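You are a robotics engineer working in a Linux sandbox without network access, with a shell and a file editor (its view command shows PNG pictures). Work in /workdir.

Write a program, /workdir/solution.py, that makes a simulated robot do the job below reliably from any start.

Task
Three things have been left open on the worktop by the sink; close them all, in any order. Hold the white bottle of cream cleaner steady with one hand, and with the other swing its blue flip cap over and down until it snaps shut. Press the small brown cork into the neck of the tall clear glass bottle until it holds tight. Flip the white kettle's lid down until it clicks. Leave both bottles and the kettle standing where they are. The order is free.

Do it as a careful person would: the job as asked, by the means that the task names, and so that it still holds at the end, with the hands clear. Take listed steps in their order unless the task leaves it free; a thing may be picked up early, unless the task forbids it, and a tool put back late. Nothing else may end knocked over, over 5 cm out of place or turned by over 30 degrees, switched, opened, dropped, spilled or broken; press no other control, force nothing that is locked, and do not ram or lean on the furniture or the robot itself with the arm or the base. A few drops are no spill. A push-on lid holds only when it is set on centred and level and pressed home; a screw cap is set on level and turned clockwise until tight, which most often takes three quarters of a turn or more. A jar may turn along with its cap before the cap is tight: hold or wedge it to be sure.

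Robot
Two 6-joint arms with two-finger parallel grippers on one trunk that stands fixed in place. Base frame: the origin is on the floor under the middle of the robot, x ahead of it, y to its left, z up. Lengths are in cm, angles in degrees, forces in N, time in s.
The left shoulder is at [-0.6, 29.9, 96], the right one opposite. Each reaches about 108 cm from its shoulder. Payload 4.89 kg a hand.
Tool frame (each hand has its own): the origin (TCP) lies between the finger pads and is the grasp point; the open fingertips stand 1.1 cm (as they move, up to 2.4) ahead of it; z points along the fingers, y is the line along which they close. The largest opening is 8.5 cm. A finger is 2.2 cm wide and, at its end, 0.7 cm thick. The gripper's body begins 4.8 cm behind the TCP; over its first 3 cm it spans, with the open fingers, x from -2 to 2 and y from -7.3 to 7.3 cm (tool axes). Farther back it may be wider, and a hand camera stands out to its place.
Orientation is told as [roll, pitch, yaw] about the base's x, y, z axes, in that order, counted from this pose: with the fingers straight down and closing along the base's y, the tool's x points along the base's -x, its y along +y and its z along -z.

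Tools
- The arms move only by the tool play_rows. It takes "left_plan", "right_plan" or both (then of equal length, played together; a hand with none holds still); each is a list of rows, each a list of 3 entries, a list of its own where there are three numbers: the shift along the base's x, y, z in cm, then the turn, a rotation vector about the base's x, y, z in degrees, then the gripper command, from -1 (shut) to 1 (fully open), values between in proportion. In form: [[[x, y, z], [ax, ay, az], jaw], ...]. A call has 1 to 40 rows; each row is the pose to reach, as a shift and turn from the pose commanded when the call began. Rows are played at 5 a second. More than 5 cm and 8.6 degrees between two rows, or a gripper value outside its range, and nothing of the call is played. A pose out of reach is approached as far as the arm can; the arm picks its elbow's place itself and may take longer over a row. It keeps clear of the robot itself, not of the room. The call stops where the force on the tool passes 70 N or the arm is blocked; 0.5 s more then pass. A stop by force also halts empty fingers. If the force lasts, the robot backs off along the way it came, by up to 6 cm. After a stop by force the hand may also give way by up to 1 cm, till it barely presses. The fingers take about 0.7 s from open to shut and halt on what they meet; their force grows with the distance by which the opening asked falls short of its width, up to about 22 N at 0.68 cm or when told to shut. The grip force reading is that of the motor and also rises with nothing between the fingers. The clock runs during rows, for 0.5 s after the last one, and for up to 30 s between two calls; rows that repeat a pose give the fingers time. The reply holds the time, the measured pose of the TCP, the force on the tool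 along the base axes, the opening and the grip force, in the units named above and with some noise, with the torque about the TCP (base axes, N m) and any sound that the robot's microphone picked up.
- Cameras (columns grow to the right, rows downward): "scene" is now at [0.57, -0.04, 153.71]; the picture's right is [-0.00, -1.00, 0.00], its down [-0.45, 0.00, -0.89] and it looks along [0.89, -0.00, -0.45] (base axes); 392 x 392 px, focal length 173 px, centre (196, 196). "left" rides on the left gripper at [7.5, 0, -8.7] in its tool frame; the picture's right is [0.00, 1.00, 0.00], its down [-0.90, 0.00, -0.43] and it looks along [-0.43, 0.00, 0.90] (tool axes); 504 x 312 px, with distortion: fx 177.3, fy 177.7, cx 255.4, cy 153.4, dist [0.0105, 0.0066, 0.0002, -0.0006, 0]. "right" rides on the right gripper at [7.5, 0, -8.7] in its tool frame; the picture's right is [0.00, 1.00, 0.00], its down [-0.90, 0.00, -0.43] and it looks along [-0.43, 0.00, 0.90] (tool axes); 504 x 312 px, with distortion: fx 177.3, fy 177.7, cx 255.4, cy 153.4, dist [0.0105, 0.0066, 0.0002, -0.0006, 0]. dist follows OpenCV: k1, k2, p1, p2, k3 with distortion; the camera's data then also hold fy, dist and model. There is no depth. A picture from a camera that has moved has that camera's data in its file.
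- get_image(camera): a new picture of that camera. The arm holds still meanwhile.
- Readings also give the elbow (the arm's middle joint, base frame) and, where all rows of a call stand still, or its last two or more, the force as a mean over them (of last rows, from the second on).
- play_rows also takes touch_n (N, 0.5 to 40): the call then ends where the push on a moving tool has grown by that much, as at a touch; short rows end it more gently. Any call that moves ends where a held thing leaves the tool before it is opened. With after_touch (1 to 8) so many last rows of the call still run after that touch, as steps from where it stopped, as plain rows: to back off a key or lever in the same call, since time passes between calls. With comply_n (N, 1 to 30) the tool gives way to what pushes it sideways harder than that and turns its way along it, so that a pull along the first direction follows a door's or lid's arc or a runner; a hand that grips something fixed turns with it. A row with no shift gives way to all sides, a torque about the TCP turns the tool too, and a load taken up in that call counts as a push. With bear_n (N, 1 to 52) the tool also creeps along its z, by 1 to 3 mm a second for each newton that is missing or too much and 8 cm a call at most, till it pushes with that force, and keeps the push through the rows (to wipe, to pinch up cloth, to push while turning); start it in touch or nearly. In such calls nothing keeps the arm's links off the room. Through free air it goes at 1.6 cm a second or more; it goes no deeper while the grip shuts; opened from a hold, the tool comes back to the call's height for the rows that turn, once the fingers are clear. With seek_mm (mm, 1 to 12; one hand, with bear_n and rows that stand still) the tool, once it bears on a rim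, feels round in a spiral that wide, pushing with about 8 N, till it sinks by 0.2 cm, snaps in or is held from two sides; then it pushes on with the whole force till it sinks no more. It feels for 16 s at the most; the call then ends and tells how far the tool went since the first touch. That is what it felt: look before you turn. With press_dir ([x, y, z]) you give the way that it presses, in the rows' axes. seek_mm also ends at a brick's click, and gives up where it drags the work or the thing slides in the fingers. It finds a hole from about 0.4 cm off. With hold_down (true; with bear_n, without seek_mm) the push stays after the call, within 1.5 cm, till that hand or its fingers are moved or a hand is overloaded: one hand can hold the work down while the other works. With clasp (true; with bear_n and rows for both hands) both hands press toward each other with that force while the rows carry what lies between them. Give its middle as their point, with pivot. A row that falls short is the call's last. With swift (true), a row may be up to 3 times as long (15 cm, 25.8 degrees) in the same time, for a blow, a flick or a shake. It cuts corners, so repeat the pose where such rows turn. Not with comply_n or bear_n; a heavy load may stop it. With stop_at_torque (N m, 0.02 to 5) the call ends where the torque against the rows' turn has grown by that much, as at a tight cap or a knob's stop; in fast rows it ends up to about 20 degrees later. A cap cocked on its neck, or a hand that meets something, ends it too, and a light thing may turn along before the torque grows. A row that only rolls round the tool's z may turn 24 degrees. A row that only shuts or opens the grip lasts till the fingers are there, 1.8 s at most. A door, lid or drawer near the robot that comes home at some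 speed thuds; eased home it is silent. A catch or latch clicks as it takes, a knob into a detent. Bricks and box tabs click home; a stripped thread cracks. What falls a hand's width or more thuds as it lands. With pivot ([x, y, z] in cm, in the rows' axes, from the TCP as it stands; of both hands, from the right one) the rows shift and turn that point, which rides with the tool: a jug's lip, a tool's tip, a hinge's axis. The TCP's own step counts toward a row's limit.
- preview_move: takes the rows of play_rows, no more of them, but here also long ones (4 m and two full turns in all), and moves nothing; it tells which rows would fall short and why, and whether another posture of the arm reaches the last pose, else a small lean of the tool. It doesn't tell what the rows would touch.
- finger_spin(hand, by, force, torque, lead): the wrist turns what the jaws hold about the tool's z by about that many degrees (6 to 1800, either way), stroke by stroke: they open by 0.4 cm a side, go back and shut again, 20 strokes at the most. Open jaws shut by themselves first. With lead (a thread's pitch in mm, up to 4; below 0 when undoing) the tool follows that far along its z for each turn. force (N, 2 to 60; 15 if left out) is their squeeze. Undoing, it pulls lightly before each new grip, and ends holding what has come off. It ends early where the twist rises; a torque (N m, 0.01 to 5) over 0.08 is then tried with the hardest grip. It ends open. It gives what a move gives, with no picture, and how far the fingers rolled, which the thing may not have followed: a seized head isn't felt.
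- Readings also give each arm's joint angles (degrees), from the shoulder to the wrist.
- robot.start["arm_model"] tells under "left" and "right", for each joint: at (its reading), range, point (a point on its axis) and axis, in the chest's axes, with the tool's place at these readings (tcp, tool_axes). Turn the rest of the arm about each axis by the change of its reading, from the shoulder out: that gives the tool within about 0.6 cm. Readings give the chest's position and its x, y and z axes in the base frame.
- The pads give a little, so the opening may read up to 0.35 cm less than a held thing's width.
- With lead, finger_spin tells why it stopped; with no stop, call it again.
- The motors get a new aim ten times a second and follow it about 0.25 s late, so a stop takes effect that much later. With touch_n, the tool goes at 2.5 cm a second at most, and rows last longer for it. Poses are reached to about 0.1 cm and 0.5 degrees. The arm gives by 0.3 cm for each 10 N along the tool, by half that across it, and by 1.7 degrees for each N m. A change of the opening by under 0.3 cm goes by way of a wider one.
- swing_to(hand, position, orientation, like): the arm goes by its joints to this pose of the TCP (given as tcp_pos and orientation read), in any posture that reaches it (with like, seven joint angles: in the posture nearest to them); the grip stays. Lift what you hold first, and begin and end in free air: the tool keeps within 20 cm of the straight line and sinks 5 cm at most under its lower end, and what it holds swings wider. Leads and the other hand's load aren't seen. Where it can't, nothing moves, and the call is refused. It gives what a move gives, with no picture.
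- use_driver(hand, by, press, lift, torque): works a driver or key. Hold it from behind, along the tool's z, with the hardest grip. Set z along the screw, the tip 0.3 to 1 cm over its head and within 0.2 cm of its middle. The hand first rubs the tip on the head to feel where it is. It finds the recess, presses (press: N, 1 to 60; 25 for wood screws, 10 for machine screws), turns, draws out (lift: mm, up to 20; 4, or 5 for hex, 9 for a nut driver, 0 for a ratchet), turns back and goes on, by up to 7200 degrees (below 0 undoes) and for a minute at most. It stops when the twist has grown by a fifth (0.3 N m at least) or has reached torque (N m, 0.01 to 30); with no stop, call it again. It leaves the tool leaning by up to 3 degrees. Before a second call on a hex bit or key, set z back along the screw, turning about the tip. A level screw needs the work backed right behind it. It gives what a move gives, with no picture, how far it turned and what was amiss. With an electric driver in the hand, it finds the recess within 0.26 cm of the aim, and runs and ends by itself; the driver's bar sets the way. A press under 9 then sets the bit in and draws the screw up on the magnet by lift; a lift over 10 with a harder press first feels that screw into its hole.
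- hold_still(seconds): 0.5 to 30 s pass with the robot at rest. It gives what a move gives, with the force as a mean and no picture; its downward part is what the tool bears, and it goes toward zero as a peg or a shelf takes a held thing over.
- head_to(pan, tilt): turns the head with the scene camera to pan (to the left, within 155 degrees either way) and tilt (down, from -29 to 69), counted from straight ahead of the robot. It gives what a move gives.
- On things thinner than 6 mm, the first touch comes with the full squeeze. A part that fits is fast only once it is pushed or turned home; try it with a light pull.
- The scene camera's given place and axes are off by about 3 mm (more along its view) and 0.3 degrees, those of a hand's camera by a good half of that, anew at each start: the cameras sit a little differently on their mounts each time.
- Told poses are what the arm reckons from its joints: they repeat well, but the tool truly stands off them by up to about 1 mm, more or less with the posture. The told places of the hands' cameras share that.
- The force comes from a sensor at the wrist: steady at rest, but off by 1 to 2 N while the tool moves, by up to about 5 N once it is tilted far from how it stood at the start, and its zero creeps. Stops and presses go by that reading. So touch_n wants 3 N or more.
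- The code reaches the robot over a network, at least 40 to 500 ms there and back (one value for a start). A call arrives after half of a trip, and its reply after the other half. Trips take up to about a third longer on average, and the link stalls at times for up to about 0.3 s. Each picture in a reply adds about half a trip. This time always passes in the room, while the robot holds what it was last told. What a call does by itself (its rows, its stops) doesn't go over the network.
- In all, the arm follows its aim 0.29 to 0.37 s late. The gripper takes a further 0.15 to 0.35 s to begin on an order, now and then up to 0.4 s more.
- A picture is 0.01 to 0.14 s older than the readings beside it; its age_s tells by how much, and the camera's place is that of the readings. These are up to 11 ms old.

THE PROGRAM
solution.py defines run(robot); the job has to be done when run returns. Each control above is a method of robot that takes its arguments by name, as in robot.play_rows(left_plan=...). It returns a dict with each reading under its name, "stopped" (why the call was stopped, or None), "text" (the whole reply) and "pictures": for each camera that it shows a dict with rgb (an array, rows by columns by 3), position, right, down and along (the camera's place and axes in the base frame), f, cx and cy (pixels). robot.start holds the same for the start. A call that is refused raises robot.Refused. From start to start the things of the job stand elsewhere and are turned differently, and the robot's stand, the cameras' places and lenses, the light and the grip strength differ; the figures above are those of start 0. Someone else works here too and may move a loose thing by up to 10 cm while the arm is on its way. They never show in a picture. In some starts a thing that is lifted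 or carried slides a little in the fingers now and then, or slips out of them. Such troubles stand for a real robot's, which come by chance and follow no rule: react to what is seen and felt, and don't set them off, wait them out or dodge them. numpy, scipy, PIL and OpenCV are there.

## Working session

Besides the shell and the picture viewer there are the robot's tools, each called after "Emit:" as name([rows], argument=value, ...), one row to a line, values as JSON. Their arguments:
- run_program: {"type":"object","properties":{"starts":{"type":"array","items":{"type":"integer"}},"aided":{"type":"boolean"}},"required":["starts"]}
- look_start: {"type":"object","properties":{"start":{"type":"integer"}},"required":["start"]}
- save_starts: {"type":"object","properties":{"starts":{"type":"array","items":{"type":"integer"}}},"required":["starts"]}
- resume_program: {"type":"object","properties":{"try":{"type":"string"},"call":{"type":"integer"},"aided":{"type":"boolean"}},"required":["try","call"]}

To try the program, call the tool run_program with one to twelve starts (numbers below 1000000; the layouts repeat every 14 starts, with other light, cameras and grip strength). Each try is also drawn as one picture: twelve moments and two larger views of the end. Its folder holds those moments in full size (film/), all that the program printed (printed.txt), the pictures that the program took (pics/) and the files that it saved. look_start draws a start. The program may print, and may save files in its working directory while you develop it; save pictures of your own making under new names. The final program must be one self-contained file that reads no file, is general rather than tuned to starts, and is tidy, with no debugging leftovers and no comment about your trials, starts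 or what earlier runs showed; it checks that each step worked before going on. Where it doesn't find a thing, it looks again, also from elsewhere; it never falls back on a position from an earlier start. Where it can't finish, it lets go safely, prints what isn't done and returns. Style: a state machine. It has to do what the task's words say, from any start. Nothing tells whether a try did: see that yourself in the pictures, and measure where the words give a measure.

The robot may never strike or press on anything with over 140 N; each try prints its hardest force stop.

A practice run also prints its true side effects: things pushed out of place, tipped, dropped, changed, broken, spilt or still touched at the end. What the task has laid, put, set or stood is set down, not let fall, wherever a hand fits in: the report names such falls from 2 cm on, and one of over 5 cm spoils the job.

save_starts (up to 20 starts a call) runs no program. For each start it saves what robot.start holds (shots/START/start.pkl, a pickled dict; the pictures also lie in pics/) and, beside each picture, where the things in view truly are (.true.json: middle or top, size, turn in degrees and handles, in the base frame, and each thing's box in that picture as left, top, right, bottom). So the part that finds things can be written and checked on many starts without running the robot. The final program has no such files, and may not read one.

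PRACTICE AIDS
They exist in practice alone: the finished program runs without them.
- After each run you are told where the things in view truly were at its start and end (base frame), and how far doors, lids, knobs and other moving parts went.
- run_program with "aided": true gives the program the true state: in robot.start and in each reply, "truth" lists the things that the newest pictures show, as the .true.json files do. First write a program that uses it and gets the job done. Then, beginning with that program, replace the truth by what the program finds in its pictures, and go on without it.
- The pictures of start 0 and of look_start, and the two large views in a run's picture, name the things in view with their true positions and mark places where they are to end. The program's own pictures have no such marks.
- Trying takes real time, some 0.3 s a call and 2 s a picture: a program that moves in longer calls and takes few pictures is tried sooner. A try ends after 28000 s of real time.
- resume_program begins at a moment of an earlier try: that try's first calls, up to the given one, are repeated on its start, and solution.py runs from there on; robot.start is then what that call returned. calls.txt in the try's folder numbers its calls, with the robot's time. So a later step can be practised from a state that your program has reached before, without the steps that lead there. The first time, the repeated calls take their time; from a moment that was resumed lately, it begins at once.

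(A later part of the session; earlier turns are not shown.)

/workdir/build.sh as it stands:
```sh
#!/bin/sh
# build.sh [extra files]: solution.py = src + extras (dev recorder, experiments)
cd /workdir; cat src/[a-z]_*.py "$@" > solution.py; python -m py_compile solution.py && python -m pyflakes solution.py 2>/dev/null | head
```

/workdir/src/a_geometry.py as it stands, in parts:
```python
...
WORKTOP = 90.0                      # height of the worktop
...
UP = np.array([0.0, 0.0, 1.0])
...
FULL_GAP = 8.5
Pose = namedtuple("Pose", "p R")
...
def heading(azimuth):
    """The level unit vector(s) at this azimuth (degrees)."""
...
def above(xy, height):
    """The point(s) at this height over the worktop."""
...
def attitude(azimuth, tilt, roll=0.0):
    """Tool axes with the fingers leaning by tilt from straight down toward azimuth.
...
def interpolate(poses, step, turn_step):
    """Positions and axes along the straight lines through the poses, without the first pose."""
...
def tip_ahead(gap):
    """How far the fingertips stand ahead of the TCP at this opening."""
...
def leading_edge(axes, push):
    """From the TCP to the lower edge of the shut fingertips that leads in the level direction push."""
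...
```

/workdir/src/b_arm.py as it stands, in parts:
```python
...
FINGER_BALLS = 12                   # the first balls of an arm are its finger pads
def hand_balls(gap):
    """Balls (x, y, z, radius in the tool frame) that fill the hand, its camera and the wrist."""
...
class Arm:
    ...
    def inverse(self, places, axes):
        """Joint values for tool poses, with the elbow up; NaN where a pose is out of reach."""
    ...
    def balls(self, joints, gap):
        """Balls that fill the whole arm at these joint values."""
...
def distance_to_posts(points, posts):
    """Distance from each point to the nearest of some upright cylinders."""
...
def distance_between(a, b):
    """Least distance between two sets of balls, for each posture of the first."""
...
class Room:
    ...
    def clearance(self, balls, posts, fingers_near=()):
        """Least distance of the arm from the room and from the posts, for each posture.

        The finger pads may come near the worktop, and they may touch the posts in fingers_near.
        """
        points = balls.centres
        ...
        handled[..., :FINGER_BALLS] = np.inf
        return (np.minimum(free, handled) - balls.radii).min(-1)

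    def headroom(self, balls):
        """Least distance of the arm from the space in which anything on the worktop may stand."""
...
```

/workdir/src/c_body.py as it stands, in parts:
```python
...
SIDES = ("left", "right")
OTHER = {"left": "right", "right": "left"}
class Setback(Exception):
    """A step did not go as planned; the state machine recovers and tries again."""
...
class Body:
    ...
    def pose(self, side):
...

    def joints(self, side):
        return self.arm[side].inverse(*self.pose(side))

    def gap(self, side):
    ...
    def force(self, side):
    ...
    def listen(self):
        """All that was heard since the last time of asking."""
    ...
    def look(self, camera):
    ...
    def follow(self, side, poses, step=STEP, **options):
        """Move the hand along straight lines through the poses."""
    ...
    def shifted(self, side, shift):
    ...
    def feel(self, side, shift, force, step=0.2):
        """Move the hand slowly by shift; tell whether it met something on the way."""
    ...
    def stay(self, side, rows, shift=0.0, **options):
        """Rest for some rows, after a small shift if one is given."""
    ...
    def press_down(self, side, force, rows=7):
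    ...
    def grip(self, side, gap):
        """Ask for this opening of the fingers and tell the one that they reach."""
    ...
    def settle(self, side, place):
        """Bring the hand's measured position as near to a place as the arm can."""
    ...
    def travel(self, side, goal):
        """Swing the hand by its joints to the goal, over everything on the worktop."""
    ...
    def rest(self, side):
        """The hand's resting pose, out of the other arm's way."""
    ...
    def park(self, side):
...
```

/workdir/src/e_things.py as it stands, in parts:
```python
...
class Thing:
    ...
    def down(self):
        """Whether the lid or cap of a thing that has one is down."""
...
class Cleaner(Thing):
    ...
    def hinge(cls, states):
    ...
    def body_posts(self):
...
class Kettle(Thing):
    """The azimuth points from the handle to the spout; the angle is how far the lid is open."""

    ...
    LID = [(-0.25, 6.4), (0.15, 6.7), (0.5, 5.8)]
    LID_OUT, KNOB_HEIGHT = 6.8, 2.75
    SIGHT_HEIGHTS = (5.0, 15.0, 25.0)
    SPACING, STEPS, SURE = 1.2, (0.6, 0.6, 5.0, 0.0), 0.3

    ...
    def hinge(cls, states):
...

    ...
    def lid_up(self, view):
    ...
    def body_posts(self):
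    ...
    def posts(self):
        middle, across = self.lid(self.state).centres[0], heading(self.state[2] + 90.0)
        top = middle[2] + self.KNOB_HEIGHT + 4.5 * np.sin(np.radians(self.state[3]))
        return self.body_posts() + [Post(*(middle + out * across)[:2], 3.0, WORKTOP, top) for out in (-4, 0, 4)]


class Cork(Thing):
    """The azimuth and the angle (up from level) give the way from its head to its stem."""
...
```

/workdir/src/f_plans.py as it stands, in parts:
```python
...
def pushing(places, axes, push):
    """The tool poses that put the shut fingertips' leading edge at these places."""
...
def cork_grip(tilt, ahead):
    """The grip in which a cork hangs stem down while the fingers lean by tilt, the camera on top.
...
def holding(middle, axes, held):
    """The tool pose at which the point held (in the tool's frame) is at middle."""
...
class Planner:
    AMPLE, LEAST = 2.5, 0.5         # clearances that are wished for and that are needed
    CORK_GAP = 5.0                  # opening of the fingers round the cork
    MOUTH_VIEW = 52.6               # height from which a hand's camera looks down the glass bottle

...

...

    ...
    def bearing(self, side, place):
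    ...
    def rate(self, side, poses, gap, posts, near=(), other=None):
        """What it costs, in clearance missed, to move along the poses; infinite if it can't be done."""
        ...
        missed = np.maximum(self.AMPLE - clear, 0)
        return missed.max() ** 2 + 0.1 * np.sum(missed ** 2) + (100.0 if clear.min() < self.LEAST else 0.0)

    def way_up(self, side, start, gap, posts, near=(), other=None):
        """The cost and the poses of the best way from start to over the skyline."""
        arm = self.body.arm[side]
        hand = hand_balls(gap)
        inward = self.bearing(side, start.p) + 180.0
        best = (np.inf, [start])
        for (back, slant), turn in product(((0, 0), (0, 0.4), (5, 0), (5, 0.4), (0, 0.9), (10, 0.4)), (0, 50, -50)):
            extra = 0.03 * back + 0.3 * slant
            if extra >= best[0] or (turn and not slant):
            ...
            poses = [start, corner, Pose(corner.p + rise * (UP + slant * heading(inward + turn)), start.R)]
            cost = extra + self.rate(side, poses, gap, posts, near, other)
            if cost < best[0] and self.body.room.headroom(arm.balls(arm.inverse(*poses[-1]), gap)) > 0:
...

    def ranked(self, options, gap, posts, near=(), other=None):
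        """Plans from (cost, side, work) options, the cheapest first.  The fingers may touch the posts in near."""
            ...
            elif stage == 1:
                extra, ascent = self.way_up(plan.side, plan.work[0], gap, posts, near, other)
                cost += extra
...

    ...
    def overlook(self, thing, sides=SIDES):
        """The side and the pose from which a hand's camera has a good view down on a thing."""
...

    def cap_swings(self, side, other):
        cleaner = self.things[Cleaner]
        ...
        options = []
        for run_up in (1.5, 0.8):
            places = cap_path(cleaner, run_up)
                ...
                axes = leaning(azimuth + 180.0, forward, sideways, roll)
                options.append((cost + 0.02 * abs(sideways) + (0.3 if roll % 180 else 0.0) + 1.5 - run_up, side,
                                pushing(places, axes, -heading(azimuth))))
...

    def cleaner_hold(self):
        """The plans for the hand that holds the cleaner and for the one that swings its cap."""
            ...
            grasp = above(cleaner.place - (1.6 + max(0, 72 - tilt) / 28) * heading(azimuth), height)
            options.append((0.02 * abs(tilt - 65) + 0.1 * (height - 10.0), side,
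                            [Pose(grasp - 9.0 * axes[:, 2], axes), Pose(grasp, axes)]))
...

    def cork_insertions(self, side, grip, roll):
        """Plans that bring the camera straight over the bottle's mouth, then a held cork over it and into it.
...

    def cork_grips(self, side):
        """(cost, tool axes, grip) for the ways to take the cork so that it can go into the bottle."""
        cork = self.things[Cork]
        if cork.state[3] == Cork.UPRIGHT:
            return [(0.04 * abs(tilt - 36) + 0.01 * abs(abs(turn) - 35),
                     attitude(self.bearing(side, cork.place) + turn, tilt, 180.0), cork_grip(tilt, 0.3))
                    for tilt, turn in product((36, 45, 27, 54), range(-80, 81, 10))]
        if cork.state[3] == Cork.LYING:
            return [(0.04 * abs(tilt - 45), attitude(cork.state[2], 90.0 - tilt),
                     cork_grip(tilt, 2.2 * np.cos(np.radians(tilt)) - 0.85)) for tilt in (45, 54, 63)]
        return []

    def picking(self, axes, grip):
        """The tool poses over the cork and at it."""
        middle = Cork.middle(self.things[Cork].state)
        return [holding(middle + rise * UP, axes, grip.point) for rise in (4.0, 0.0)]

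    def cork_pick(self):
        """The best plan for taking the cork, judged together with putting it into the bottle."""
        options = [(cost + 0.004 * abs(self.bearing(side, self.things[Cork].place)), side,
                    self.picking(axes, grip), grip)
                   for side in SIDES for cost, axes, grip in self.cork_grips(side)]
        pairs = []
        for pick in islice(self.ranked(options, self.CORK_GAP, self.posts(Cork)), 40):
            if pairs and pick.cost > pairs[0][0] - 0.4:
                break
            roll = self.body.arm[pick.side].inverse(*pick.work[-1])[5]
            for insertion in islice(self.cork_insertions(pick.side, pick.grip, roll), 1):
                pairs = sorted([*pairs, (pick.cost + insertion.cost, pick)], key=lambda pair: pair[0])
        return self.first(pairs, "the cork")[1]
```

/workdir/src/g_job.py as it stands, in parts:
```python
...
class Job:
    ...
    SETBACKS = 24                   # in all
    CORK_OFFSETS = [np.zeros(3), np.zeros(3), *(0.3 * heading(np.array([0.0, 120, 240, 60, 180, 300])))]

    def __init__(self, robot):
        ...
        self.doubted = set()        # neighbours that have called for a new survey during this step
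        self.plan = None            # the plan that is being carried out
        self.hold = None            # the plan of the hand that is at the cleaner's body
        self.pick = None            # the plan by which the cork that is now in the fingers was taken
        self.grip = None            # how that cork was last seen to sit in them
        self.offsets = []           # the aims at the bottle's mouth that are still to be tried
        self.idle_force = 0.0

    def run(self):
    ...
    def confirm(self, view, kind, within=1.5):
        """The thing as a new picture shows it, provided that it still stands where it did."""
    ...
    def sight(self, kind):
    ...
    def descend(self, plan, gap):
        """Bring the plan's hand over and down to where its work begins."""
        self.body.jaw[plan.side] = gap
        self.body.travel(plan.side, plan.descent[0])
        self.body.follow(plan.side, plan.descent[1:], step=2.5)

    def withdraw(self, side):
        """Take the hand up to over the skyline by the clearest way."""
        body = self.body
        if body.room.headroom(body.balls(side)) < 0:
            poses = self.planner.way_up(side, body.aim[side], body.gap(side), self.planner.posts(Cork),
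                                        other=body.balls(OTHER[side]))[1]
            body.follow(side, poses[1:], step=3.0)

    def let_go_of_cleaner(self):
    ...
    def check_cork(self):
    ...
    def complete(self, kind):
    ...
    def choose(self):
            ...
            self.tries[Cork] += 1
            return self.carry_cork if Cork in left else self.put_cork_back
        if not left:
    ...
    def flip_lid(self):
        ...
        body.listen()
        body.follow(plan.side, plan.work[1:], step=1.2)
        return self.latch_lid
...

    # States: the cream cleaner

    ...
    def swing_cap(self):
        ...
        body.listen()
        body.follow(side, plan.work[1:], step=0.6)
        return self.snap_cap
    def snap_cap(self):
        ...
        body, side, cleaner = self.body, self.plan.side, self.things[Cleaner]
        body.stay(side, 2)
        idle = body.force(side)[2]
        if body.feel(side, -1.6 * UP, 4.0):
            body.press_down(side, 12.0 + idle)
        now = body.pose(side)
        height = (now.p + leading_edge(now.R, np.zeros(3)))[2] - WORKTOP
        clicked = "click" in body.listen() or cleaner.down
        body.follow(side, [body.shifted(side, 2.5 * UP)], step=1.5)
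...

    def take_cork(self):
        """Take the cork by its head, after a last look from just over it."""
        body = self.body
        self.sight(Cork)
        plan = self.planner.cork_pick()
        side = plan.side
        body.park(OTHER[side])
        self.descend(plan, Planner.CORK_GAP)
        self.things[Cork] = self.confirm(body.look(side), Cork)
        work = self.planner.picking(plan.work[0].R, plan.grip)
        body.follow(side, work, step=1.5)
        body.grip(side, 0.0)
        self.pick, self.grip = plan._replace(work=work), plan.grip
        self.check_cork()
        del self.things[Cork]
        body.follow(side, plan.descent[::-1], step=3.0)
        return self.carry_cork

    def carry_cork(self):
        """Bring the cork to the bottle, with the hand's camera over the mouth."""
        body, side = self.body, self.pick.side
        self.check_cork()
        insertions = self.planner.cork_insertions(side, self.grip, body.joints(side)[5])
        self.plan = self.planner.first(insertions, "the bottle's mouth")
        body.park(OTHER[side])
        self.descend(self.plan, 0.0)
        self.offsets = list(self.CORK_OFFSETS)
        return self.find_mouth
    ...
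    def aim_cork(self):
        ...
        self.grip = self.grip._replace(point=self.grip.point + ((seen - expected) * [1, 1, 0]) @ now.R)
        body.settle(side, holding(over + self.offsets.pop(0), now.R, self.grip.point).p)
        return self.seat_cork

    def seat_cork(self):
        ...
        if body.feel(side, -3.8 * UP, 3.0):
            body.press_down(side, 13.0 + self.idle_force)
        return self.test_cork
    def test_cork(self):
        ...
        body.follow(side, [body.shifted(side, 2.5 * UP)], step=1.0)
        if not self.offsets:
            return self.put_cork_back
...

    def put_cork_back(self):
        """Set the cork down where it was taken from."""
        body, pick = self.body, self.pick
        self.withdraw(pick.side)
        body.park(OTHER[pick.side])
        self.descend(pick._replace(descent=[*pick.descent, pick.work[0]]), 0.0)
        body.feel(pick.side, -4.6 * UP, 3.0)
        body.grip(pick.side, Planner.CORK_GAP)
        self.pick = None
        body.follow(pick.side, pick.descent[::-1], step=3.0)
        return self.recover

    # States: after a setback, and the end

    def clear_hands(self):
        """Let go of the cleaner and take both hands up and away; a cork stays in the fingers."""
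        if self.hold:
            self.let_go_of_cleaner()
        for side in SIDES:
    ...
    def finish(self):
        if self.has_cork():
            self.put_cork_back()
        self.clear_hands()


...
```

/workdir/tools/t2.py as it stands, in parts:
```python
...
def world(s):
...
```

View /workdir/runs/019_start105/film.png

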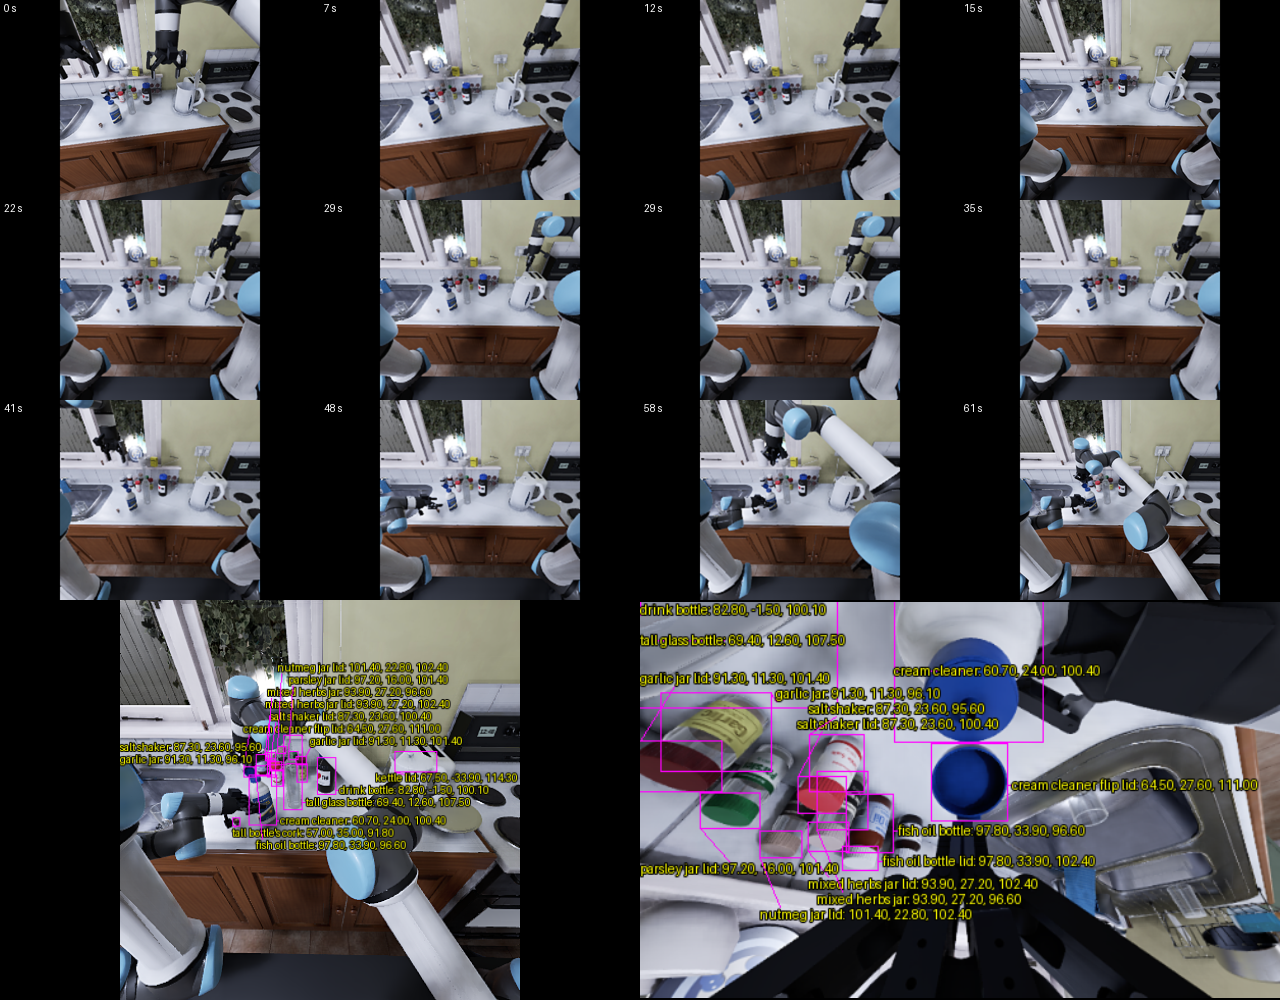

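```bash
cd /workdir && python - <<'EOF'
p='/workdir/src/b_arm.py'; s=open(p).read()
s=s.replace('''        The finger pads may come near the worktop, and they may touch the posts in fingers_near.
''','''        The finger pads need only half the room.  They may come near the worktop, and they may
        touch the posts in fingers_near.
''')
s=s.replace('''        return (np.minimum(free, handled) - balls.radii).min(-1)
''','''        clear = np.minimum(free, handled) - balls.radii
        clear[..., :FINGER_BALLS] *= 2.0
        return clear.min(-1)
''')
open(p,'w').write(s)
p='/workdir/src/f_plans.py'; s=open(p).read()
s=s.replace('''    def way_up(self, side, start, gap, posts, near=(), other=None):
        """The cost and the poses of the best way from start to over the skyline."""
        arm = self.body.arm[side]
        hand = hand_balls(gap)
''','''    def way_up(self, side, start, gap, other=None):
        """The cost and the poses of the best way from start to over the skyline."""
        arm, hand, posts = self.body.arm[side], hand_balls(gap), self.posts()
''')
s=s.replace('''        best = (np.inf, [start])
        for (back, slant), turn in product(((0, 0), (0, 0.4), (5, 0), (5, 0.4), (0, 0.9), (10, 0.4)), (0, 50, -50)):
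''','''        best = (np.inf, [])
        for back, slant, turn in product((0, 4, 10), (0, 0.4, 0.9), (0, 50, -50)):
''')
s=s.replace("cost = extra + self.rate(side, poses, gap, posts, near, other)","cost = extra + self.rate(side, poses, gap, posts, other=other)")
s=s.replace("self.way_up(plan.side, plan.work[0], gap, posts, near, other)","self.way_up(plan.side, plan.work[0], gap, other)")
s=s.replace("for run_up in (1.5, 0.8):","for run_up in (2.6, 1.7, 1.0):")
s=s.replace("+ 1.5 - run_up, side,","+ 0.4 * (2.6 - run_up), side,")
open(p,'w').write(s)
EOF
python tools/t2.py
```

```text
0 r c0.0 az0 t0 r-52 0.0s ## l c0.5 az-58 t62 r0 | r c0.7 az-148 t15 r0 0.8s ## l c0.1 az22 t36 r180 | l c0.1 az34 t22 r180 0.0s
1 r c0.0 az0 t0 r-52 0.0s ## l c1.8 az-30 t44 r0 | r c5.5 az60 t24 r180 2.1s ## l c0.1 az-48 t36 r180 | l c0.1 az-64 t22 r180 0.0s
2 r c0.0 az0 t0 r-52 0.0s ## l c0.5 az-42 t72 r-0 | r c1.1 az-88 t21 r46 0.9s ## l c0.5 az-52 t45 r180 | l c0.1 az-59 t22 r180 0.1s
3 r c0.0 az0 t0 r-52 0.0s ## r c0.5 az87 t62 r0 | l c0.6 az177 t15 r0 1.5s ## l c0.1 az-48 t36 r180 | l c0.1 az-42 t22 r180 0.0s
4 r c0.0 az0 t0 r-52 0.0s ## r c0.5 az71 t62 r0 | l c0.3 az-19 t30 r-0 0.2s ## l c0.1 az-38 t36 r180 | l c0.1 az-42 t22 r180 0.0s
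5 r c0.0 az0 t0 r-52 0.0s ## r c0.5 az85 t72 r0 | l c0.3 az-5 t30 r-0 0.4s ## l c0.1 az28 t36 r180 | l c0.1 az31 t22 r180 0.0s
6 r c0.0 az0 t0 r-52 0.0s ## l c0.5 az-116 t72 r180 | r c8.5 az64 t45 r-0 10.3s ## l c0.1 az-53 t36 r180 | l c0.1 az-78 t22 r180 0.0s
7 r c0.0 az0 t0 r-52 0.0s ## l c0.5 az-47 t62 r0 | r c8.4 az73 t28 r33 2.1s ## l c0.1 az-48 t36 r180 | l c0.1 az-65 t22 r180 0.0s
8 r c0.0 az0 t0 r-52 0.0s ## l c0.5 az-89 t62 r0 | r c0.5 az-179 t15 r-0 0.9s ## l c0.1 az-48 t36 r180 | l c0.1 az-61 t22 r180 0.0s
9 r c0.0 az0 t0 r-52 0.0s ## l c1.4 az21 t52 r-0 | r c5.6 az-69 t12 r180 5.3s ## l c0.1 az-42 t36 r180 | l c0.1 az-43 t22 r180 0.0s
10 r c0.0 az0 t0 r-52 0.0s ## l c0.5 az-11 t62 r-0 | r c0.3 az79 t30 r180 1.2s ## l c0.1 az-55 t36 r180 | l c0.1 az-62 t22 r180 0.0s
11 r c0.0 az0 t0 r-52 0.0s ## r c0.6 az6 t72 r0 | l c2.9 az6 t15 r90 1.7s ## l c0.1 az-48 t36 r180 | l c0.1 az-77 t22 r-180 0.0s
12 r c0.0 az0 t0 r-52 0.0s ## l c0.5 az2 t72 r-0 | r c0.3 az92 t30 r0 0.2s ## l c0.5 az-88 t36 r180 | l c0.2 az-53 t22 r180 0.1s
13 r c0.0 az0 t0 r-52 0.0s ## r c2.2 az130 t44 r0 | l c0.9 az-140 t15 r0 0.7s ## l c0.1 az-42 t36 r180 | l c0.1 az-63 t22 r-180 0.0s
```

```bash
cd /workdir && sed -i 's/options.append((0.02 \* abs(tilt - 65) + 0.1 \* (height - 10.0), side,/options.append((0.02 * abs(tilt - 65) + 0.1 * (height - 10.0) + roll \/ 180, side,/' src/f_plans.py && cat > tools/t8.py <<'EOF'
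__name__='x'; exec(open('tools/t2.py').read())
def diag(P,b,th,hold,swing):
    ha=b.arm[hold.side]; ob=ha.balls(ha.inverse(*hold.work[-1]),FULL_GAP); a=b.arm[swing.side]; out=''
    for name,poses in (('desc',swing.descent),('work',swing.work)):
        q=a.inverse(*interpolate([poses[0],*poses],1.0,7.5)); B=a.balls(q,0.0)
        d=lambda posts:(distance_to_posts(B.centres,posts)-B.radii)
        c=d(th[Cleaner].posts())
        out+=' %s: glass %.1f cap pad %.1f rest %.1f room %.1f arm %.1f elbow %.0f lim %.0f'%(name,d(th[GlassBottle].posts()).min(),c[:,:12].min(),c[:,12:].min(),b.room.clearance(B,[]).min(),distance_between(B,ob).min(),np.degrees(q[:,2].min()),np.degrees(np.minimum(q-a.LIMITS[0],a.LIMITS[1]-q)[:,[0,1,3,4,5]].min()))
    return out
if len(sys.argv)>1:
  rng=np.random.default_rng(int(sys.argv[1]))
  for s in map(int,sys.argv[3:]):
    for i in range(int(sys.argv[2])):
        b,th,P=world(s); th[Kettle].state[3]=0
        if i: th[Cleaner].state[:3]+=rng.normal(size=3)*[.25,.25,2.5]; th[GlassBottle].state+=rng.normal(size=2)*.25
        t=time.time()
        try: h,w=P.cleaner_hold(); print(s,desc(h),'|',desc(w),w.descent[0].p-w.work[0].p,diag(P,b,th,h,w) if i==0 else '','%.0fs'%(time.time()-t))
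        except Setback as e: print(s,'FAIL %.0fs'%(time.time()-t))
EOF
python tools/t8.py 0 5 1 6 7 9 11
```

```text
1 l c1.8 az-30 t44 r0 | r c5.5 az60 t24 r180 [  4.3 -16.6  19.1]  desc: glass 6.0 cap pad 1.5 rest 1.9 room 6.4 arm 5.8 elbow 14 lim 2 work: glass 9.8 cap pad -0.8 rest 1.1 room 5.3 arm 4.8 elbow 34 lim 2 2s
1 l c1.5 az-28 t52 r0 | r c5.5 az62 t24 r180 [ -9.9 -14.   19.1]  1s
1 l c1.6 az-28 t52 r0 | r c5.5 az62 t24 r180 [ -9.9 -14.1  19.1]  1s
1 l c1.8 az-36 t44 r0 | r c5.5 az54 t24 r-0 [  4.2 -16.7  19.1]  1s
1 l c1.8 az-31 t44 r0 | r c5.5 az59 t24 r-180 [  4.3 -16.6  19.1]  2s
6 l c0.5 az-116 t62 r0 | r c8.5 az64 t45 r-0 [-1.2 -2.5 19. ]  desc: glass 0.5 cap pad 0.6 rest 1.1 room 10.7 arm 8.6 elbow 83 lim 32 work: glass 0.5 cap pad -1.0 rest 0.7 room 10.6 arm 8.5 elbow 105 lim 33 11s
6 l c0.5 az-118 t62 r0 | r c8.3 az62 t45 r-0 [-1.3 -2.5 19. ]  12s
6 l c0.5 az-118 t62 r-0 | r c9.3 az82 t47 r15 [-0.4 -2.9 19. ]  11s
6 r c0.5 az64 t72 r0 | l c8.0 az-77 t19 r-52 [-0.3  1.3 19.1]  14s
6 l c0.5 az-116 t62 r0 | r c8.4 az64 t30 r-0 [-0.9 -1.8 19.1]  10s
7 l c0.5 az-47 t62 r0 | r c8.4 az73 t28 r33 [ -9.6 -12.4  19. ]  desc: glass 4.8 cap pad 0.9 rest 1.3 room 8.9 arm 8.5 elbow 19 lim 45 work: glass 5.4 cap pad -0.8 rest 0.9 room 8.4 arm 8.1 elbow 19 lim 45 2s
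7 l c1.2 az-44 t62 r0 | r c8.2 az77 t28 r33 [ -9.4 -12.6  19. ]  2s
7 l c1.3 az-42 t52 r-0 | r c10.5 az96 t38 r55 [-17.1   0.   19. ]  2s
7 l c0.5 az-47 t62 r-0 | r c8.4 az73 t28 r33 [ -9.6 -12.4  19. ]  2s
7 l c0.5 az-45 t62 r-0 | r c8.4 az75 t28 r33 [ -9.5 -12.5  19. ]  1s
9 l c1.4 az21 t52 r-0 | r c5.6 az-69 t12 r180 [-7.2 -2.5 19.2]  desc: glass 47.3 cap pad 0.7 rest 1.6 room 8.0 arm 7.5 elbow 19 lim 41 work: glass 40.6 cap pad -0.8 rest 1.2 room 8.0 arm 7.2 elbow 42 lim 41 5s
9 l c4.3 az25 t52 r-0 | r c6.1 az-65 t12 r-180 [-7.2 -2.5 19.2]  5s
9 l c1.5 az24 t52 r-0 | r c5.1 az-66 t12 r-180 [-7.2 -2.6 19.2]  4s
9 l c1.9 az24 t52 r-0 | r c5.1 az-66 t12 r180 [-7.2 -2.6 19.2]  4s
9 l c2.2 az23 t52 r0 | r c6.1 az-67 t12 r180 [-13.3  -3.8  19.2]  4s
11 r c0.6 az6 t72 r0 | l c2.9 az6 t15 r90 [-13.2  11.1  19.2]  desc: glass 2.4 cap pad 1.3 rest 3.0 room 8.5 arm 9.7 elbow 38 lim 44 work: glass 2.4 cap pad -0.9 rest 1.1 room 9.5 arm 9.1 elbow 38 lim 44 2s
11 r c0.8 az5 t62 r0 | l c2.8 az5 t15 r-90 [-13.2  11.2  19.2]  2s
11 r c0.5 az9 t72 r0 | l c3.1 az-81 t12 r180 [-13.3  11.   19.2]  2s
11 r c1.2 az5 t62 r0 | l c2.8 az5 t15 r-90 [-13.2  11.1  19.2]  2s
11 r c1.1 az5 t62 r0 | l c2.8 az5 t15 r-90 [-13.2  11.1  19.2]  2s
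```

```bash
cd /workdir && cat > tools/sum.py <<'EOF'
import sys,re,glob
for r in sys.argv[1:]:
    L=open(r+'/log.txt').read().split('\n'); out=r.split('/')[-1]
    for i,l in enumerate(L):
        if 'in_fingers' in l: out+=' F'+l.split('in_fingers')[1].strip().replace('  ',' ')
        m=re.search(r"seat_cork . n\d+ \{'touch_n.*?\[([-\d.]+), ([-\d.]+), ([-\d.]+)\] err \[ *\S+ +\S+ +([-\d.]+) *\].*gap (\S+) (\S+)",l)
        if m: out+=' depth %.2f gap %s grip %s'%(2.0-float(m[4]),m[5],m[6])
        if 'seat_cork' in l and 'bear_n' in l: out+=' snap' if 'snap' in l else ' NOSNAP'
        if 'centred' in l: c=l.split(']')[1].split()[0]; out+=' c'+c
        if 'lid_up' in l: out+=' lid'+l.split()[1]
        if 'snap_cap' in l and 'touch_n' in l: out+=' cap'+(' click' if 'click' in l else ' -')
        if 'pop' in l or 'thud' in l: out+=' POP/THUD'
    sc={}
    for l in L:
        m=re.search(r'refit (\w+) .*\] (\S+) d(\S+)',l)
        if m: sc.setdefault(m[1][:2],[]).append(float(m[2]))
    print(out,' min',{k:min(v) for k,v in sc.items()})
EOF
python tools/sum.py runs/018_start101 runs/019_start*
```

```text
018_start101 lid-0.12 cap click c7.63 c9.50 F[0.11 0.05 0.16] depth 1.03 gap 2.29 grip 32.8 snap  min {'Ke': 0.39, 'Cl': 0.45, 'Co': 0.59, 'Gl': 0.68}
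019_start104 lid0.05 cap click c3.78 F[-0.1  0.  -0.75] depth 1.23 gap 2.27 grip 30.7 snap  min {'Ke': 0.41, 'Cl': 0.46, 'Gl': 0.47, 'Co': 0.64}
019_start105 lid-0.08  min {'Ke': 0.49, 'Cl': 0.52, 'Gl': 0.46}
019_start106 lid-0.01 cap click c6.80 F[-0.03 -0.09 -1.22] depth 0.98 gap 2.29 grip 39.1 snap  min {'Ke': 0.5, 'Cl': 0.5, 'Co': 0.67, 'Gl': 0.74}
019_start107 lid-0.24 cap click c8.36 c8.59 F[ 0.03 -0.09 -1.16] depth 1.29 gap 2.29 grip 43.7 snap  min {'Ke': 0.48, 'Cl': 0.67, 'Co': 0.55, 'Gl': 0.65}
019_start108 lid0.06 cap click c6.52 c7.04 F[ 0.02 0.07 -0.16] depth 1.11 gap 2.28 grip 25.2 snap  min {'Ke': 0.52, 'Cl': 0.53, 'Co': 0.54, 'Gl': 0.61}
019_start109 lid-0.13 cap click c5.07 F[-0.02 -0.06 -1.66] depth 0.54 gap 2.28 grip 35.4 snap  min {'Ke': 0.52, 'Cl': 0.49, 'Co': 0.54, 'Gl': 0.68}
019_start110 lid-0.01 cap click c6.16 c7.67 F[ 0.19 0.07 -0.59] depth 1.24 gap 2.28 grip 39.3 snap  min {'Ke': 0.53, 'Cl': 0.58, 'Co': 0.57, 'Gl': 0.64}
019_start111 lid-0.07 cap click c6.74 c7.74 F[ 0.05 0.03 -1.78] depth 0.89 gap 2.28 grip 35.3 snap  min {'Ke': 0.47, 'Cl': 0.49, 'Gl': 0.55, 'Co': 0.55}
019_start112 lid-0.14 cap click c5.64 c6.09 F[-0.11 0.11 -0.25] depth 1.25 gap 2.27 grip 29.1 snap  min {'Ke': 0.49, 'Cl': 0.54, 'Co': 0.57, 'Gl': 0.58}
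019_start113 lid0.01 cap click c7.60 c8.84 F[ 0.14 0.09 -0.25] depth 1.20 gap 2.29 grip 24.0 snap  min {'Ke': 0.49, 'Cl': 0.71, 'Gl': 0.67, 'Co': 0.57}
```

```bash
cd /workdir && python - <<'EOF'
p='/workdir/src/f_plans.py'; s=open(p).read()
s=s.replace('''    AMPLE, LEAST = 2.5, 0.5         # clearances that are wished for and that are needed
''','''    AMPLE, TIGHT, LEAST = 2.5, 0.5, -0.3    # clearances; the balls are a little fatter than the arm
''')
s=s.replace('''        return missed.max() ** 2 + 0.1 * np.sum(missed ** 2) + (100.0 if clear.min() < self.LEAST else 0.0)
''','''        return (missed.max() ** 2 + 0.1 * np.sum(missed ** 2) + 30.0 * max(self.TIGHT - clear.min(), 0)
                + (100.0 if clear.min() < self.LEAST else 0.0))
''')
open(p,'w').write(s)
p='/workdir/src/g_job.py'; s=open(p).read()
s=s.replace('''        self.body.jaw[plan.side] = gap
        self.body.travel(plan.side, plan.descent[0])
''','''        self.body.jaw[plan.side] = gap
        self.body.travel(plan.side, plan.descent[0])
        self.entry[plan.side] = plan.descent[0]
''')
s=s.replace('''        """Take the hand up to over the skyline by the clearest way."""
        body = self.body
        if body.room.headroom(body.balls(side)) < 0:
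            poses = self.planner.way_up(side, body.aim[side], body.gap(side), self.planner.posts(Cork),
                                        other=body.balls(OTHER[side]))[1]
            body.follow(side, poses[1:], step=3.0)
''','''        """Take the hand up to over the skyline by the clearest way, or else back to where it came from."""
        body = self.body
        if body.room.headroom(body.balls(side)) < 0:
            poses = self.planner.way_up(side, body.aim[side], body.gap(side), body.balls(OTHER[side]))[1]
            body.follow(side, poses[1:] or [self.entry[side]], step=3.0)
''')
s=s.replace('''        self.plan = None            # the plan that is being carried out
''','''        self.entry = {side: self.body.rest(side) for side in SIDES}     # where each hand last went down
        self.plan = None            # the plan that is being carried out
''')
old=s[s.index('        body.follow(plan.side, plan.work[1:], step=1.2)'):s.index('    # States: the cream cleaner')]
new='''        body.follow(plan.side, plan.work[1:], step=1.0, touch_n=10.0)
        return self.check_lid

    def check_lid(self):
        """See from above that the lid is down; it is latched if it has clicked."""
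        body, side = self.body, self.plan.side
        self.withdraw(side)
        body.travel(side, self.planner.overlook(self.things[Kettle], [side])[1])
        view = body.look(side)
        self.things[Kettle] = kettle = self.confirm(view, Kettle)
        if kettle.lid_up(view):
            raise Setback("the kettle's lid is still up")
        kettle.state[3] = 0.0
        return self.complete(Kettle) if "click" in body.listen() else self.press_lid

    def press_lid(self):
        """Press home a lid that is down.  It is latched if it clicks or already lies as low as it can."""
        body = self.body
        plan = self.planner.lid_press()
        body.park(OTHER[plan.side])
        self.descend(plan, 0.0)
        if body.feel(plan.side, plan.work[-1].p - plan.work[0].p, 4.0):
            body.press_down(plan.side, 18.0)
        latched = "click" in body.listen() or abs(body.tip_height(plan.side) - Kettle.LID_TOP) < 0.5
        body.follow(plan.side, plan.descent[::-1], step=2.5)
        if not latched:
            raise Setback("the kettle's lid did not latch")
        return self.complete(Kettle)

'''
s=s.replace(old,new)
s=s.replace("body.follow(side, plan.work[1:], step=0.6)","body.follow(side, plan.work[1:], step=0.6, touch_n=12.0)")
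s=s.replace('''        now = body.pose(side)
        height = (now.p + leading_edge(now.R, np.zeros(3)))[2] - WORKTOP
''','''        height = body.tip_height(side)
''')
open(p,'w').write(s)
p='/workdir/src/c_body.py'; s=open(p).read()
s=s.replace('''    def joints(self, side):''','''    def tip_height(self, side):
        """How far the shut fingertips are over the worktop."""
        place, axes = self.pose(side)
        return (place + leading_edge(axes, np.zeros(3)))[2] - WORKTOP

    def joints(self, side):''')
open(p,'w').write(s)
EOF
cat exp/e5.py | head -60; cat > tools/t9.py <<'EOF'
__name__='x'; exec(open('tools/t2.py').read())
for xy in ((57,35),(48,20),(70,25),(50,45),(60,5)):
    out=''
    for az in range(0,360,30):
        b,th,P=world(9); th[Kettle].state[3]=0; th[Cleaner].state[3]=0
        th[Cork].state[:]=(*xy,az,0)
        try: p=P.cork_pick(); out+=' %d:%s%d/%.0f'%(az,p.side[0],p.grip.tilt,p.cost)
        except Setback: out+=' %d:--'%az
    print(xy,out)
EOF
python tools/t9.py
```

```text
def run(robot):
    b=Bot(robot)
    T=truth(robot.start)
    Z=np.array([0,0,1.])
    k=np.array(T['kettle lid']['pivot']); ax=np.array(T['kettle lid']['axis']); n=unit(np.cross(Z,ax))
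    az=np.degrees(np.arctan2(n[1],n[0])); R=toolR(az,0)
    def tip(ang,rad,off):
        a=np.radians(ang); return k+rad*(np.cos(a)*n+np.sin(a)*Z)+off*(-np.sin(a)*n+np.cos(a)*Z)
    def lid(name):
        r=robot.get_image(camera='scene'); print('   lid',[t['now'] for t in r['truth'] if t['name']==name],r.get('heard'))
    h='right'
    b.go(h,tip(82,12,6)+Z*7,R,jaw=-1)
    b.go(h,tip(82,12,6)+Z*2.4,R)
    for a in [82,60,40,20]:
        b.go(h,tip(a,12,2.0)+Z*2.4,R,step=1,hold=2); lid('kettle lid')
    b.go(h,tip(8,11.5,2.0)+Z*2.4,R,step=1,hold=2); lid('kettle lid')
    for i in range(7):
        r=rel(b,h,line([0,0,-0.5],0.25,2))
        if r[h+'_ft_force'][2]>20: break
    rel(b,h,line([0,0,16],4)); lid('kettle lid'); b.pic('right')
    # cleaner
    c=np.array(T['cream cleaner']['centre']); k=np.array(T['cream cleaner flip lid']['pivot']); ax=np.array(T['cream cleaner flip lid']['axis']); n=unit(np.cross(Z,ax))
    e=-unit(ax); az=np.degrees(np.arctan2(e[1],e[0])); RH=toolR(az,60); P=np.array([c[0],c[1],100.])-e*1.5
    b.go('left',P-RH[:,2]*14+Z*12,RH); b.go('left',P-RH[:,2]*12,RH); b.pic('left'); b.go('left',P,RH,step=2); b.pic('left')
    rel(b,'left',[[0,0,0]]*5,jaw=-1); b.pic('left')
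    az=np.degrees(np.arctan2(-n[1],-n[0])); R=toolR(az,0)
    b.go(h,k-n*8+Z*18,R); b.pic('right')
    b.go(h,k-n*7.5+Z*(0.3+2.4),R,step=2); b.pic('right')
(57, 35)  0:l45/0 30:l45/0 60:l54/0 90:l54/0 120:l54/0 150:l54/1 180:-- 210:-- 240:l54/0 270:l54/0 300:l54/0 330:l45/0
(48, 20)  0:l45/0 30:l45/0 60:l45/0 90:l54/0 120:l54/0 150:l63/1 180:-- 210:l54/0 240:l54/0 270:l54/0 300:l45/0 330:l54/0
(70, 25)  0:l54/0 30:l54/0 60:l54/0 90:l54/1 120:l54/1 150:-- 180:-- 210:-- 240:-- 270:-- 300:l63/1 330:l54/0
(50, 45)  0:l63/1 30:l54/0 60:l45/0 90:l54/0 120:l54/0 150:l63/1 180:l63/1 210:-- 240:l54/0 270:l54/0 300:l45/0 330:l54/1
(60, 5)  0:l45/0 30:l54/0 60:l54/0 90:l54/1 120:l63/6 150:-- 180:l54/1 210:l54/1 240:l54/0 270:l54/0 300:l54/0 330:l54/0
```

```bash
cd /workdir && grep -h -A1 "seat_cork.*touch_n" runs/019_start1{13,08,12}/log.txt | cut -c1-130; python - <<'EOF'
p='/workdir/src/f_plans.py'; s=open(p).read()
s=s.replace('''    def cap_swings(self, side, other):''','''    def lid_press(self):
        kettle = self.things[Kettle]
        spot = above(Kettle.hinge(kettle.state) + 11.0 * heading(kettle.state[2]), Kettle.LID_TOP)
        options = [(0.02 * tilt + 0.004 * abs(self.bearing(side, spot)), side,
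                    pushing(spot + np.outer((3.5, -1.5), UP), attitude(self.bearing(side, spot), tilt), np.zeros(3)))
                   for side, tilt in product(SIDES, (0, 20))]
        return self.first(self.ranked(options, 0.0, self.posts(Kettle), kettle.body_posts()), "the kettle's lid")

    def cap_swings(self, side, other):''')
old=s[s.index('    def cork_grips(self, side):'):]
new='''    def cork_grips(self, side):
        """(cost, tool axes, grip) for the ways to take the cork so that it can go into the bottle."""
        cork = self.things[Cork]
        if cork.state[3] == Cork.UPRIGHT:
            return [(0.04 * abs(tilt - 36) + 0.01 * abs(abs(turn) - 35),
                     attitude(self.bearing(side, cork.place) + turn, tilt, 180.0), cork_grip(tilt, 0.3))
                    for tilt, turn in product((36, 45, 27, 54), range(-80, 81, 10))]
        if cork.state[3] == Cork.LYING:
            return [(0.04 * abs(tilt - 45), attitude(cork.state[2], 90.0 - tilt),
                     cork_grip(tilt, 2.2 * np.cos(np.radians(tilt)) - 0.85)) for tilt in (45, 54)]
        return []

    def cork_pick(self):
        """The best plan for taking the cork, judged together with putting it into the bottle; or None."""
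        middle = Cork.middle(self.things[Cork].state)
        options = [(cost + 0.004 * abs(self.bearing(side, middle)), side,
                    [holding(middle + rise * UP, axes, grip.point) for rise in (self.CORK_LIFT, 0.0)], grip)
                   for side in SIDES for cost, axes, grip in self.cork_grips(side)]
        least, best = np.inf, None
        for pick in islice(self.ranked(options, self.CORK_GAP, self.posts(Cork)), 40):
            if pick.cost > least - 0.4:
                break
            roll = self.body.arm[pick.side].inverse(*pick.work[-1])[5]
            insertion = next(self.cork_insertions(pick.side, pick.grip, roll), None)
            if insertion and pick.cost + insertion.cost < least:
                least, best = pick.cost + insertion.cost, pick
        return best

    def cork_turn(self):
        """The plan for taking a cork that lies awkwardly or stands on its head, and laying it down better."""
        cork = self.things[Cork]
        middle, lying = Cork.middle(cork.state), cork.state[3] == Cork.LYING
        point = np.array([0.0, 0.0, tip_ahead(2 * Cork.RADIUS) - (0.85 if lying else 0.1)])
        options = []
        for side, turn, roll in product(SIDES, range(-120, 121, 30), (0, 180)):
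            azimuth = self.bearing(side, middle) + turn
            if lying:
                cost, first, last = 0.02 * abs(turn), attitude(cork.state[2], 0, roll), attitude(azimuth, 0, roll)
            else:
                cost, first, last = 0.01 * (180 - roll), attitude(azimuth, 45, roll), attitude(azimuth, -45, roll)
            options.append((cost + 0.004 * abs(self.bearing(side, middle)), side,
                            [holding(middle + rise * self.CORK_LIFT * UP, axes, point)
                             for rise, axes in ((1, first), (0, first), (1, first), (1, last), (0, last))]))
        return self.first(self.ranked(options, self.CORK_GAP, self.posts(Cork)), "the cork")


'''
s=s.replace(old,new)
s=s.replace('''    MOUTH_VIEW = 52.6 ''','''    CORK_LIFT = 5.0                 # height over the cork at which the last look at it is taken
    MOUTH_VIEW = 52.6 ''')
open(p,'w').write(s)
p='/workdir/src/e_things.py'; s=open(p).read()
s=s.replace("    LID_OUT, KNOB_HEIGHT = 6.8, 2.75\n","    LID_OUT, LID_TOP = 6.8, 27.15\n")
s=s.replace("top = middle[2] + self.KNOB_HEIGHT + 4.5","top = middle[2] + self.LID_TOP - self.HINGE_HEIGHT + 4.5")
open(p,'w').write(s)
p='/workdir/src/g_job.py'; s=open(p).read()
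s=s.replace("abs(body.tip_height(plan.side) - Kettle.LID_TOP) < 0.5","abs(body.tip_height(plan.side) - Kettle.LID_TOP) < 1.0")
old=s[s.index('    def take_cork(self):'):s.index('    def carry_cork(self):')]
new='''    def take_cork(self):
        """Take the cork by its head, after a last look from just over it."""
        body = self.body
        self.sight(Cork)
        plan = self.planner.cork_pick() or self.planner.cork_turn()
        side, planned = plan.side, self.things[Cork]
        body.park(OTHER[side])
        self.descend(plan, Planner.CORK_GAP)
        shift = self.confirm(body.look(side), Cork).place - planned.place
        plan = plan._replace(work=[Pose(pose.p + shift, pose.R) for pose in plan.work])
        body.follow(side, plan.work[:2], step=1.5)
        body.grip(side, 0.0)
        self.pick, self.grip = plan, plan.grip
        self.check_cork()
        del self.things[Cork]
        return self.lift_cork if plan.grip else self.turn_cork

    def turn_cork(self):
        self.body.follow(self.pick.side, self.pick.work[2:4], step=2.0)
        return self.set_cork_down

    def lift_cork(self):
        self.body.follow(self.pick.side, self.pick.descent[::-1], step=3.0)
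        return self.carry_cork

'''
s=s.replace(old,new)
old=s[s.index('    def put_cork_back(self):'):s.index('    # States: after a setback')]
new='''    def put_cork_back(self):
        """Bring the cork back over the place that it was taken from."""
        self.withdraw(self.pick.side)
        self.body.park(OTHER[self.pick.side])
        self.descend(self.pick, 0.0)
        self.body.follow(self.pick.side, self.pick.work[:1])
        return self.set_cork_down

    def set_cork_down(self):
        """Lower the cork till it stands or lies on the worktop, and only then let go."""
        body, side = self.body, self.pick.side
        body.feel(side, -(Planner.CORK_LIFT + 0.2) * UP, 3.0)
        body.grip(side, Planner.CORK_GAP)
        self.pick = None
        body.follow(side, [body.shifted(side, Planner.CORK_LIFT * UP)], step=2.0)
        return self.recover

'''
s=s.replace(old,new)
s=s.replace('''            self.put_cork_back()
        self.clear_hands()''','''            self.put_cork_back()
            self.set_cork_down()
        self.clear_hands()''')
s=s.replace("return self.carry_cork if Cork in left else self.put_cork_back","return self.carry_cork if Cork in left and self.grip else self.put_cork_back")
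open(p,'w').write(s)
EOF
cat > tools/t9.py <<'EOF'
__name__='x'; exec(open('tools/t2.py').read())
for xy in ((57,35),(48,20),(70,25),(50,45),(60,5),(75,10),(60,-15)):
    out=''
    for az,ang in [(a,0) for a in range(0,360,30)]+[(0,90)]:
        b,th,P=world(9); th[Kettle].state[3]=0; th[Cleaner].state[3]=0
        th[Cork].state[:]=(*xy,az,ang)
        try:
            p=P.cork_pick() or P.cork_turn(); out+=' %d:%s%s/%.0f'%(az,p.side[0],p.grip.tilt if p.grip else 'T',p.cost)
            if ang: out+=' '+desc(p)
        except Setback: out+=' %d:--'%az
    print(xy,out)
EOF
python tools/t9.py
```

```text
 121.8 seat_cork l n19 {'touch_n': 3.0} [68.61, 14.12, 128.05] err [-0.06  0.01  0.8 ] F [-0.6  0.   1.1] gap 2.29 24.0  stopped i
 124.0 seat_cork l n7 {'bear_n': 13.0} [68.59, 14.19, 127.92] err [-0.02  0.07 -0.13] F [ 0.24  0.43 11.18] gap 2.29 23.8 snap 
--
 125.4 seat_cork l n19 {'touch_n': 3.0} [66.09, 17.97, 128.1] err [-0.02  0.01  0.89] F [-2.8  2.8  0.6] gap 2.28 25.2  stopped in
 127.7 seat_cork l n7 {'bear_n': 12.4} [66.03, 18.0, 127.93] err [-0.06  0.03 -0.17] F [-3.42  3.29 10.61] gap 2.28 25.6 snap 
--
 134.1 seat_cork l n19 {'touch_n': 3.0} [58.63, 45.38, 127.97] err [0.01 0.02 0.75] F [-0.1 -0.2  3.2] gap 2.27 29.1  stopped in r
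 136.4 seat_cork l n7 {'bear_n': 15.6} [58.55, 45.34, 127.87] err [-0.08 -0.04 -0.1 ] F [-0.36 -0.67 13.16] gap 2.27 28.6 snap 
(57, 35)  0:l45/0 30:l45/0 60:l54/0 90:l54/0 120:l54/0 150:l54/1 180:lT/0 210:lT/0 240:l54/0 270:l54/0 300:l54/0 330:l45/0 0:lT/1 l c1.5 az112 t45 r180
(48, 20)  0:l45/0 30:l45/0 60:l45/0 90:l54/0 120:l54/0 150:lT/0 180:lT/0 210:l54/0 240:l54/0 270:l54/0 300:l45/0 330:l54/0 0:lT/0 l c0.1 az-148 t45 r180
(70, 25)  0:l54/0 30:l54/0 60:l54/0 90:l54/1 120:l54/1 150:lT/0 180:lT/1 210:lT/1 240:lT/1 270:lT/1 300:l54/3 330:l54/0 0:--
(50, 45)  0:lT/0 30:l54/0 60:l45/0 90:l54/0 120:l54/0 150:l54/4 180:l54/3 210:lT/0 240:l54/0 270:l54/0 300:l45/0 330:l54/1 0:lT/0 l c0.0 az-116 t45 r180
(60, 5)  0:l45/0 30:l54/0 60:l54/0 90:l54/1 120:lT/0 150:rT/0 180:l54/1 210:l54/1 240:l54/0 270:l54/0 300:l54/0 330:l54/0 0:lT/2 l c1.6 az-94 t45 r180
(75, 10)  0:l54/0 30:l54/0 60:l54/1 90:lT/0 120:lT/1 150:lT/1 180:lT/1 210:lT/1 240:lT/1 270:lT/0 300:l54/0 330:l54/0 0:--
(60, -15)  0:l45/0 30:l54/1 60:l54/1 90:rT/0 120:rT/1 150:rT/1 180:rT/1 210:rT/1 240:rT/0 270:l54/1 300:l54/1 330:l54/1 0:rT/25 r c24.6 az-93 t45 r180
```

```bash
cd /workdir && python - <<'EOF'
p='/workdir/src/g_job.py'; s=open(p).read()
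s=s.replace('''    CORK_OFFSETS = [np.zeros(3), np.zeros(3), *(0.3 * heading(np.array([0.0, 120, 240, 60, 180, 300])))]
''','''    # each try at seating the cork: its offset from the mouth as that is seen, and the force
    SEATINGS = [(np.zeros(3), 14.0), (np.zeros(3), 18.0),
                *((0.3 * heading(turn), 16.0) for turn in (0.0, 120.0, 240.0, 60.0, 180.0, 300.0))]
''')
s=s.replace('''        self.offsets = []           # the aims at the bottle's mouth that are still to be tried
        self.idle_force = 0.0
''','''        self.seatings = []          # the tries at seating it that are left
        self.idle_force = 0.0       # what the force sensor read before the cork met the bottle
''')
s=s.replace("self.offsets = list(self.CORK_OFFSETS)","self.seatings = list(self.SEATINGS)")
s=s.replace('''        body.settle(side, holding(over + self.offsets.pop(0), now.R, self.grip.point).p)
''','''        offset, _ = self.seatings[0]
        body.settle(side, holding(over + offset, now.R, self.grip.point).p)
''')
s=s.replace('''        body.stay(side, 2)
        self.idle_force = body.force(side)[2]
''','''        _, force = self.seatings.pop(0)
        body.stay(side, 2)
        self.idle_force = body.force(side)[2]
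''')
s=s.replace("body.press_down(side, 13.0 + self.idle_force)","body.press_down(side, force + self.idle_force)")
s=s.replace("if not self.offsets:","if not self.seatings:")
open(p,'w').write(s)
EOF
cat > exp/drop.py <<'EOF'


# ---- experiment: drop the cork once
_lift=Job.lift_cork; _init=Job.__init__; _dropped=[]
def _i(self,robot):
    _init(self,robot); self.done|={Kettle,Cleaner}
Job.__init__=_i
def lift_cork(self):
    if _dropped: return _lift(self)
    b,s=self.body,self.pick.side
    rng=np.random.default_rng(int(b.robot.start['pictures']['scene']['rgb'].sum()))
    h=rng.choice([3.0,8.0,15.0,33.0]); _dropped.append(h); print('drop from',h)
    b.follow(s,[b.shifted(s,h*UP)],step=3.0)
    b.jaw[s]=3.2; b.follow(s,[b.shifted(s,np.array([*rng.normal(size=2),3.0]))],step=1.0); b.grip(s,0.0)
    self.check_cork()
Job.lift_cork=lift_cork
EOF
./build.sh exp/rec.py exp/drop.py
```

```text
(no output)
```

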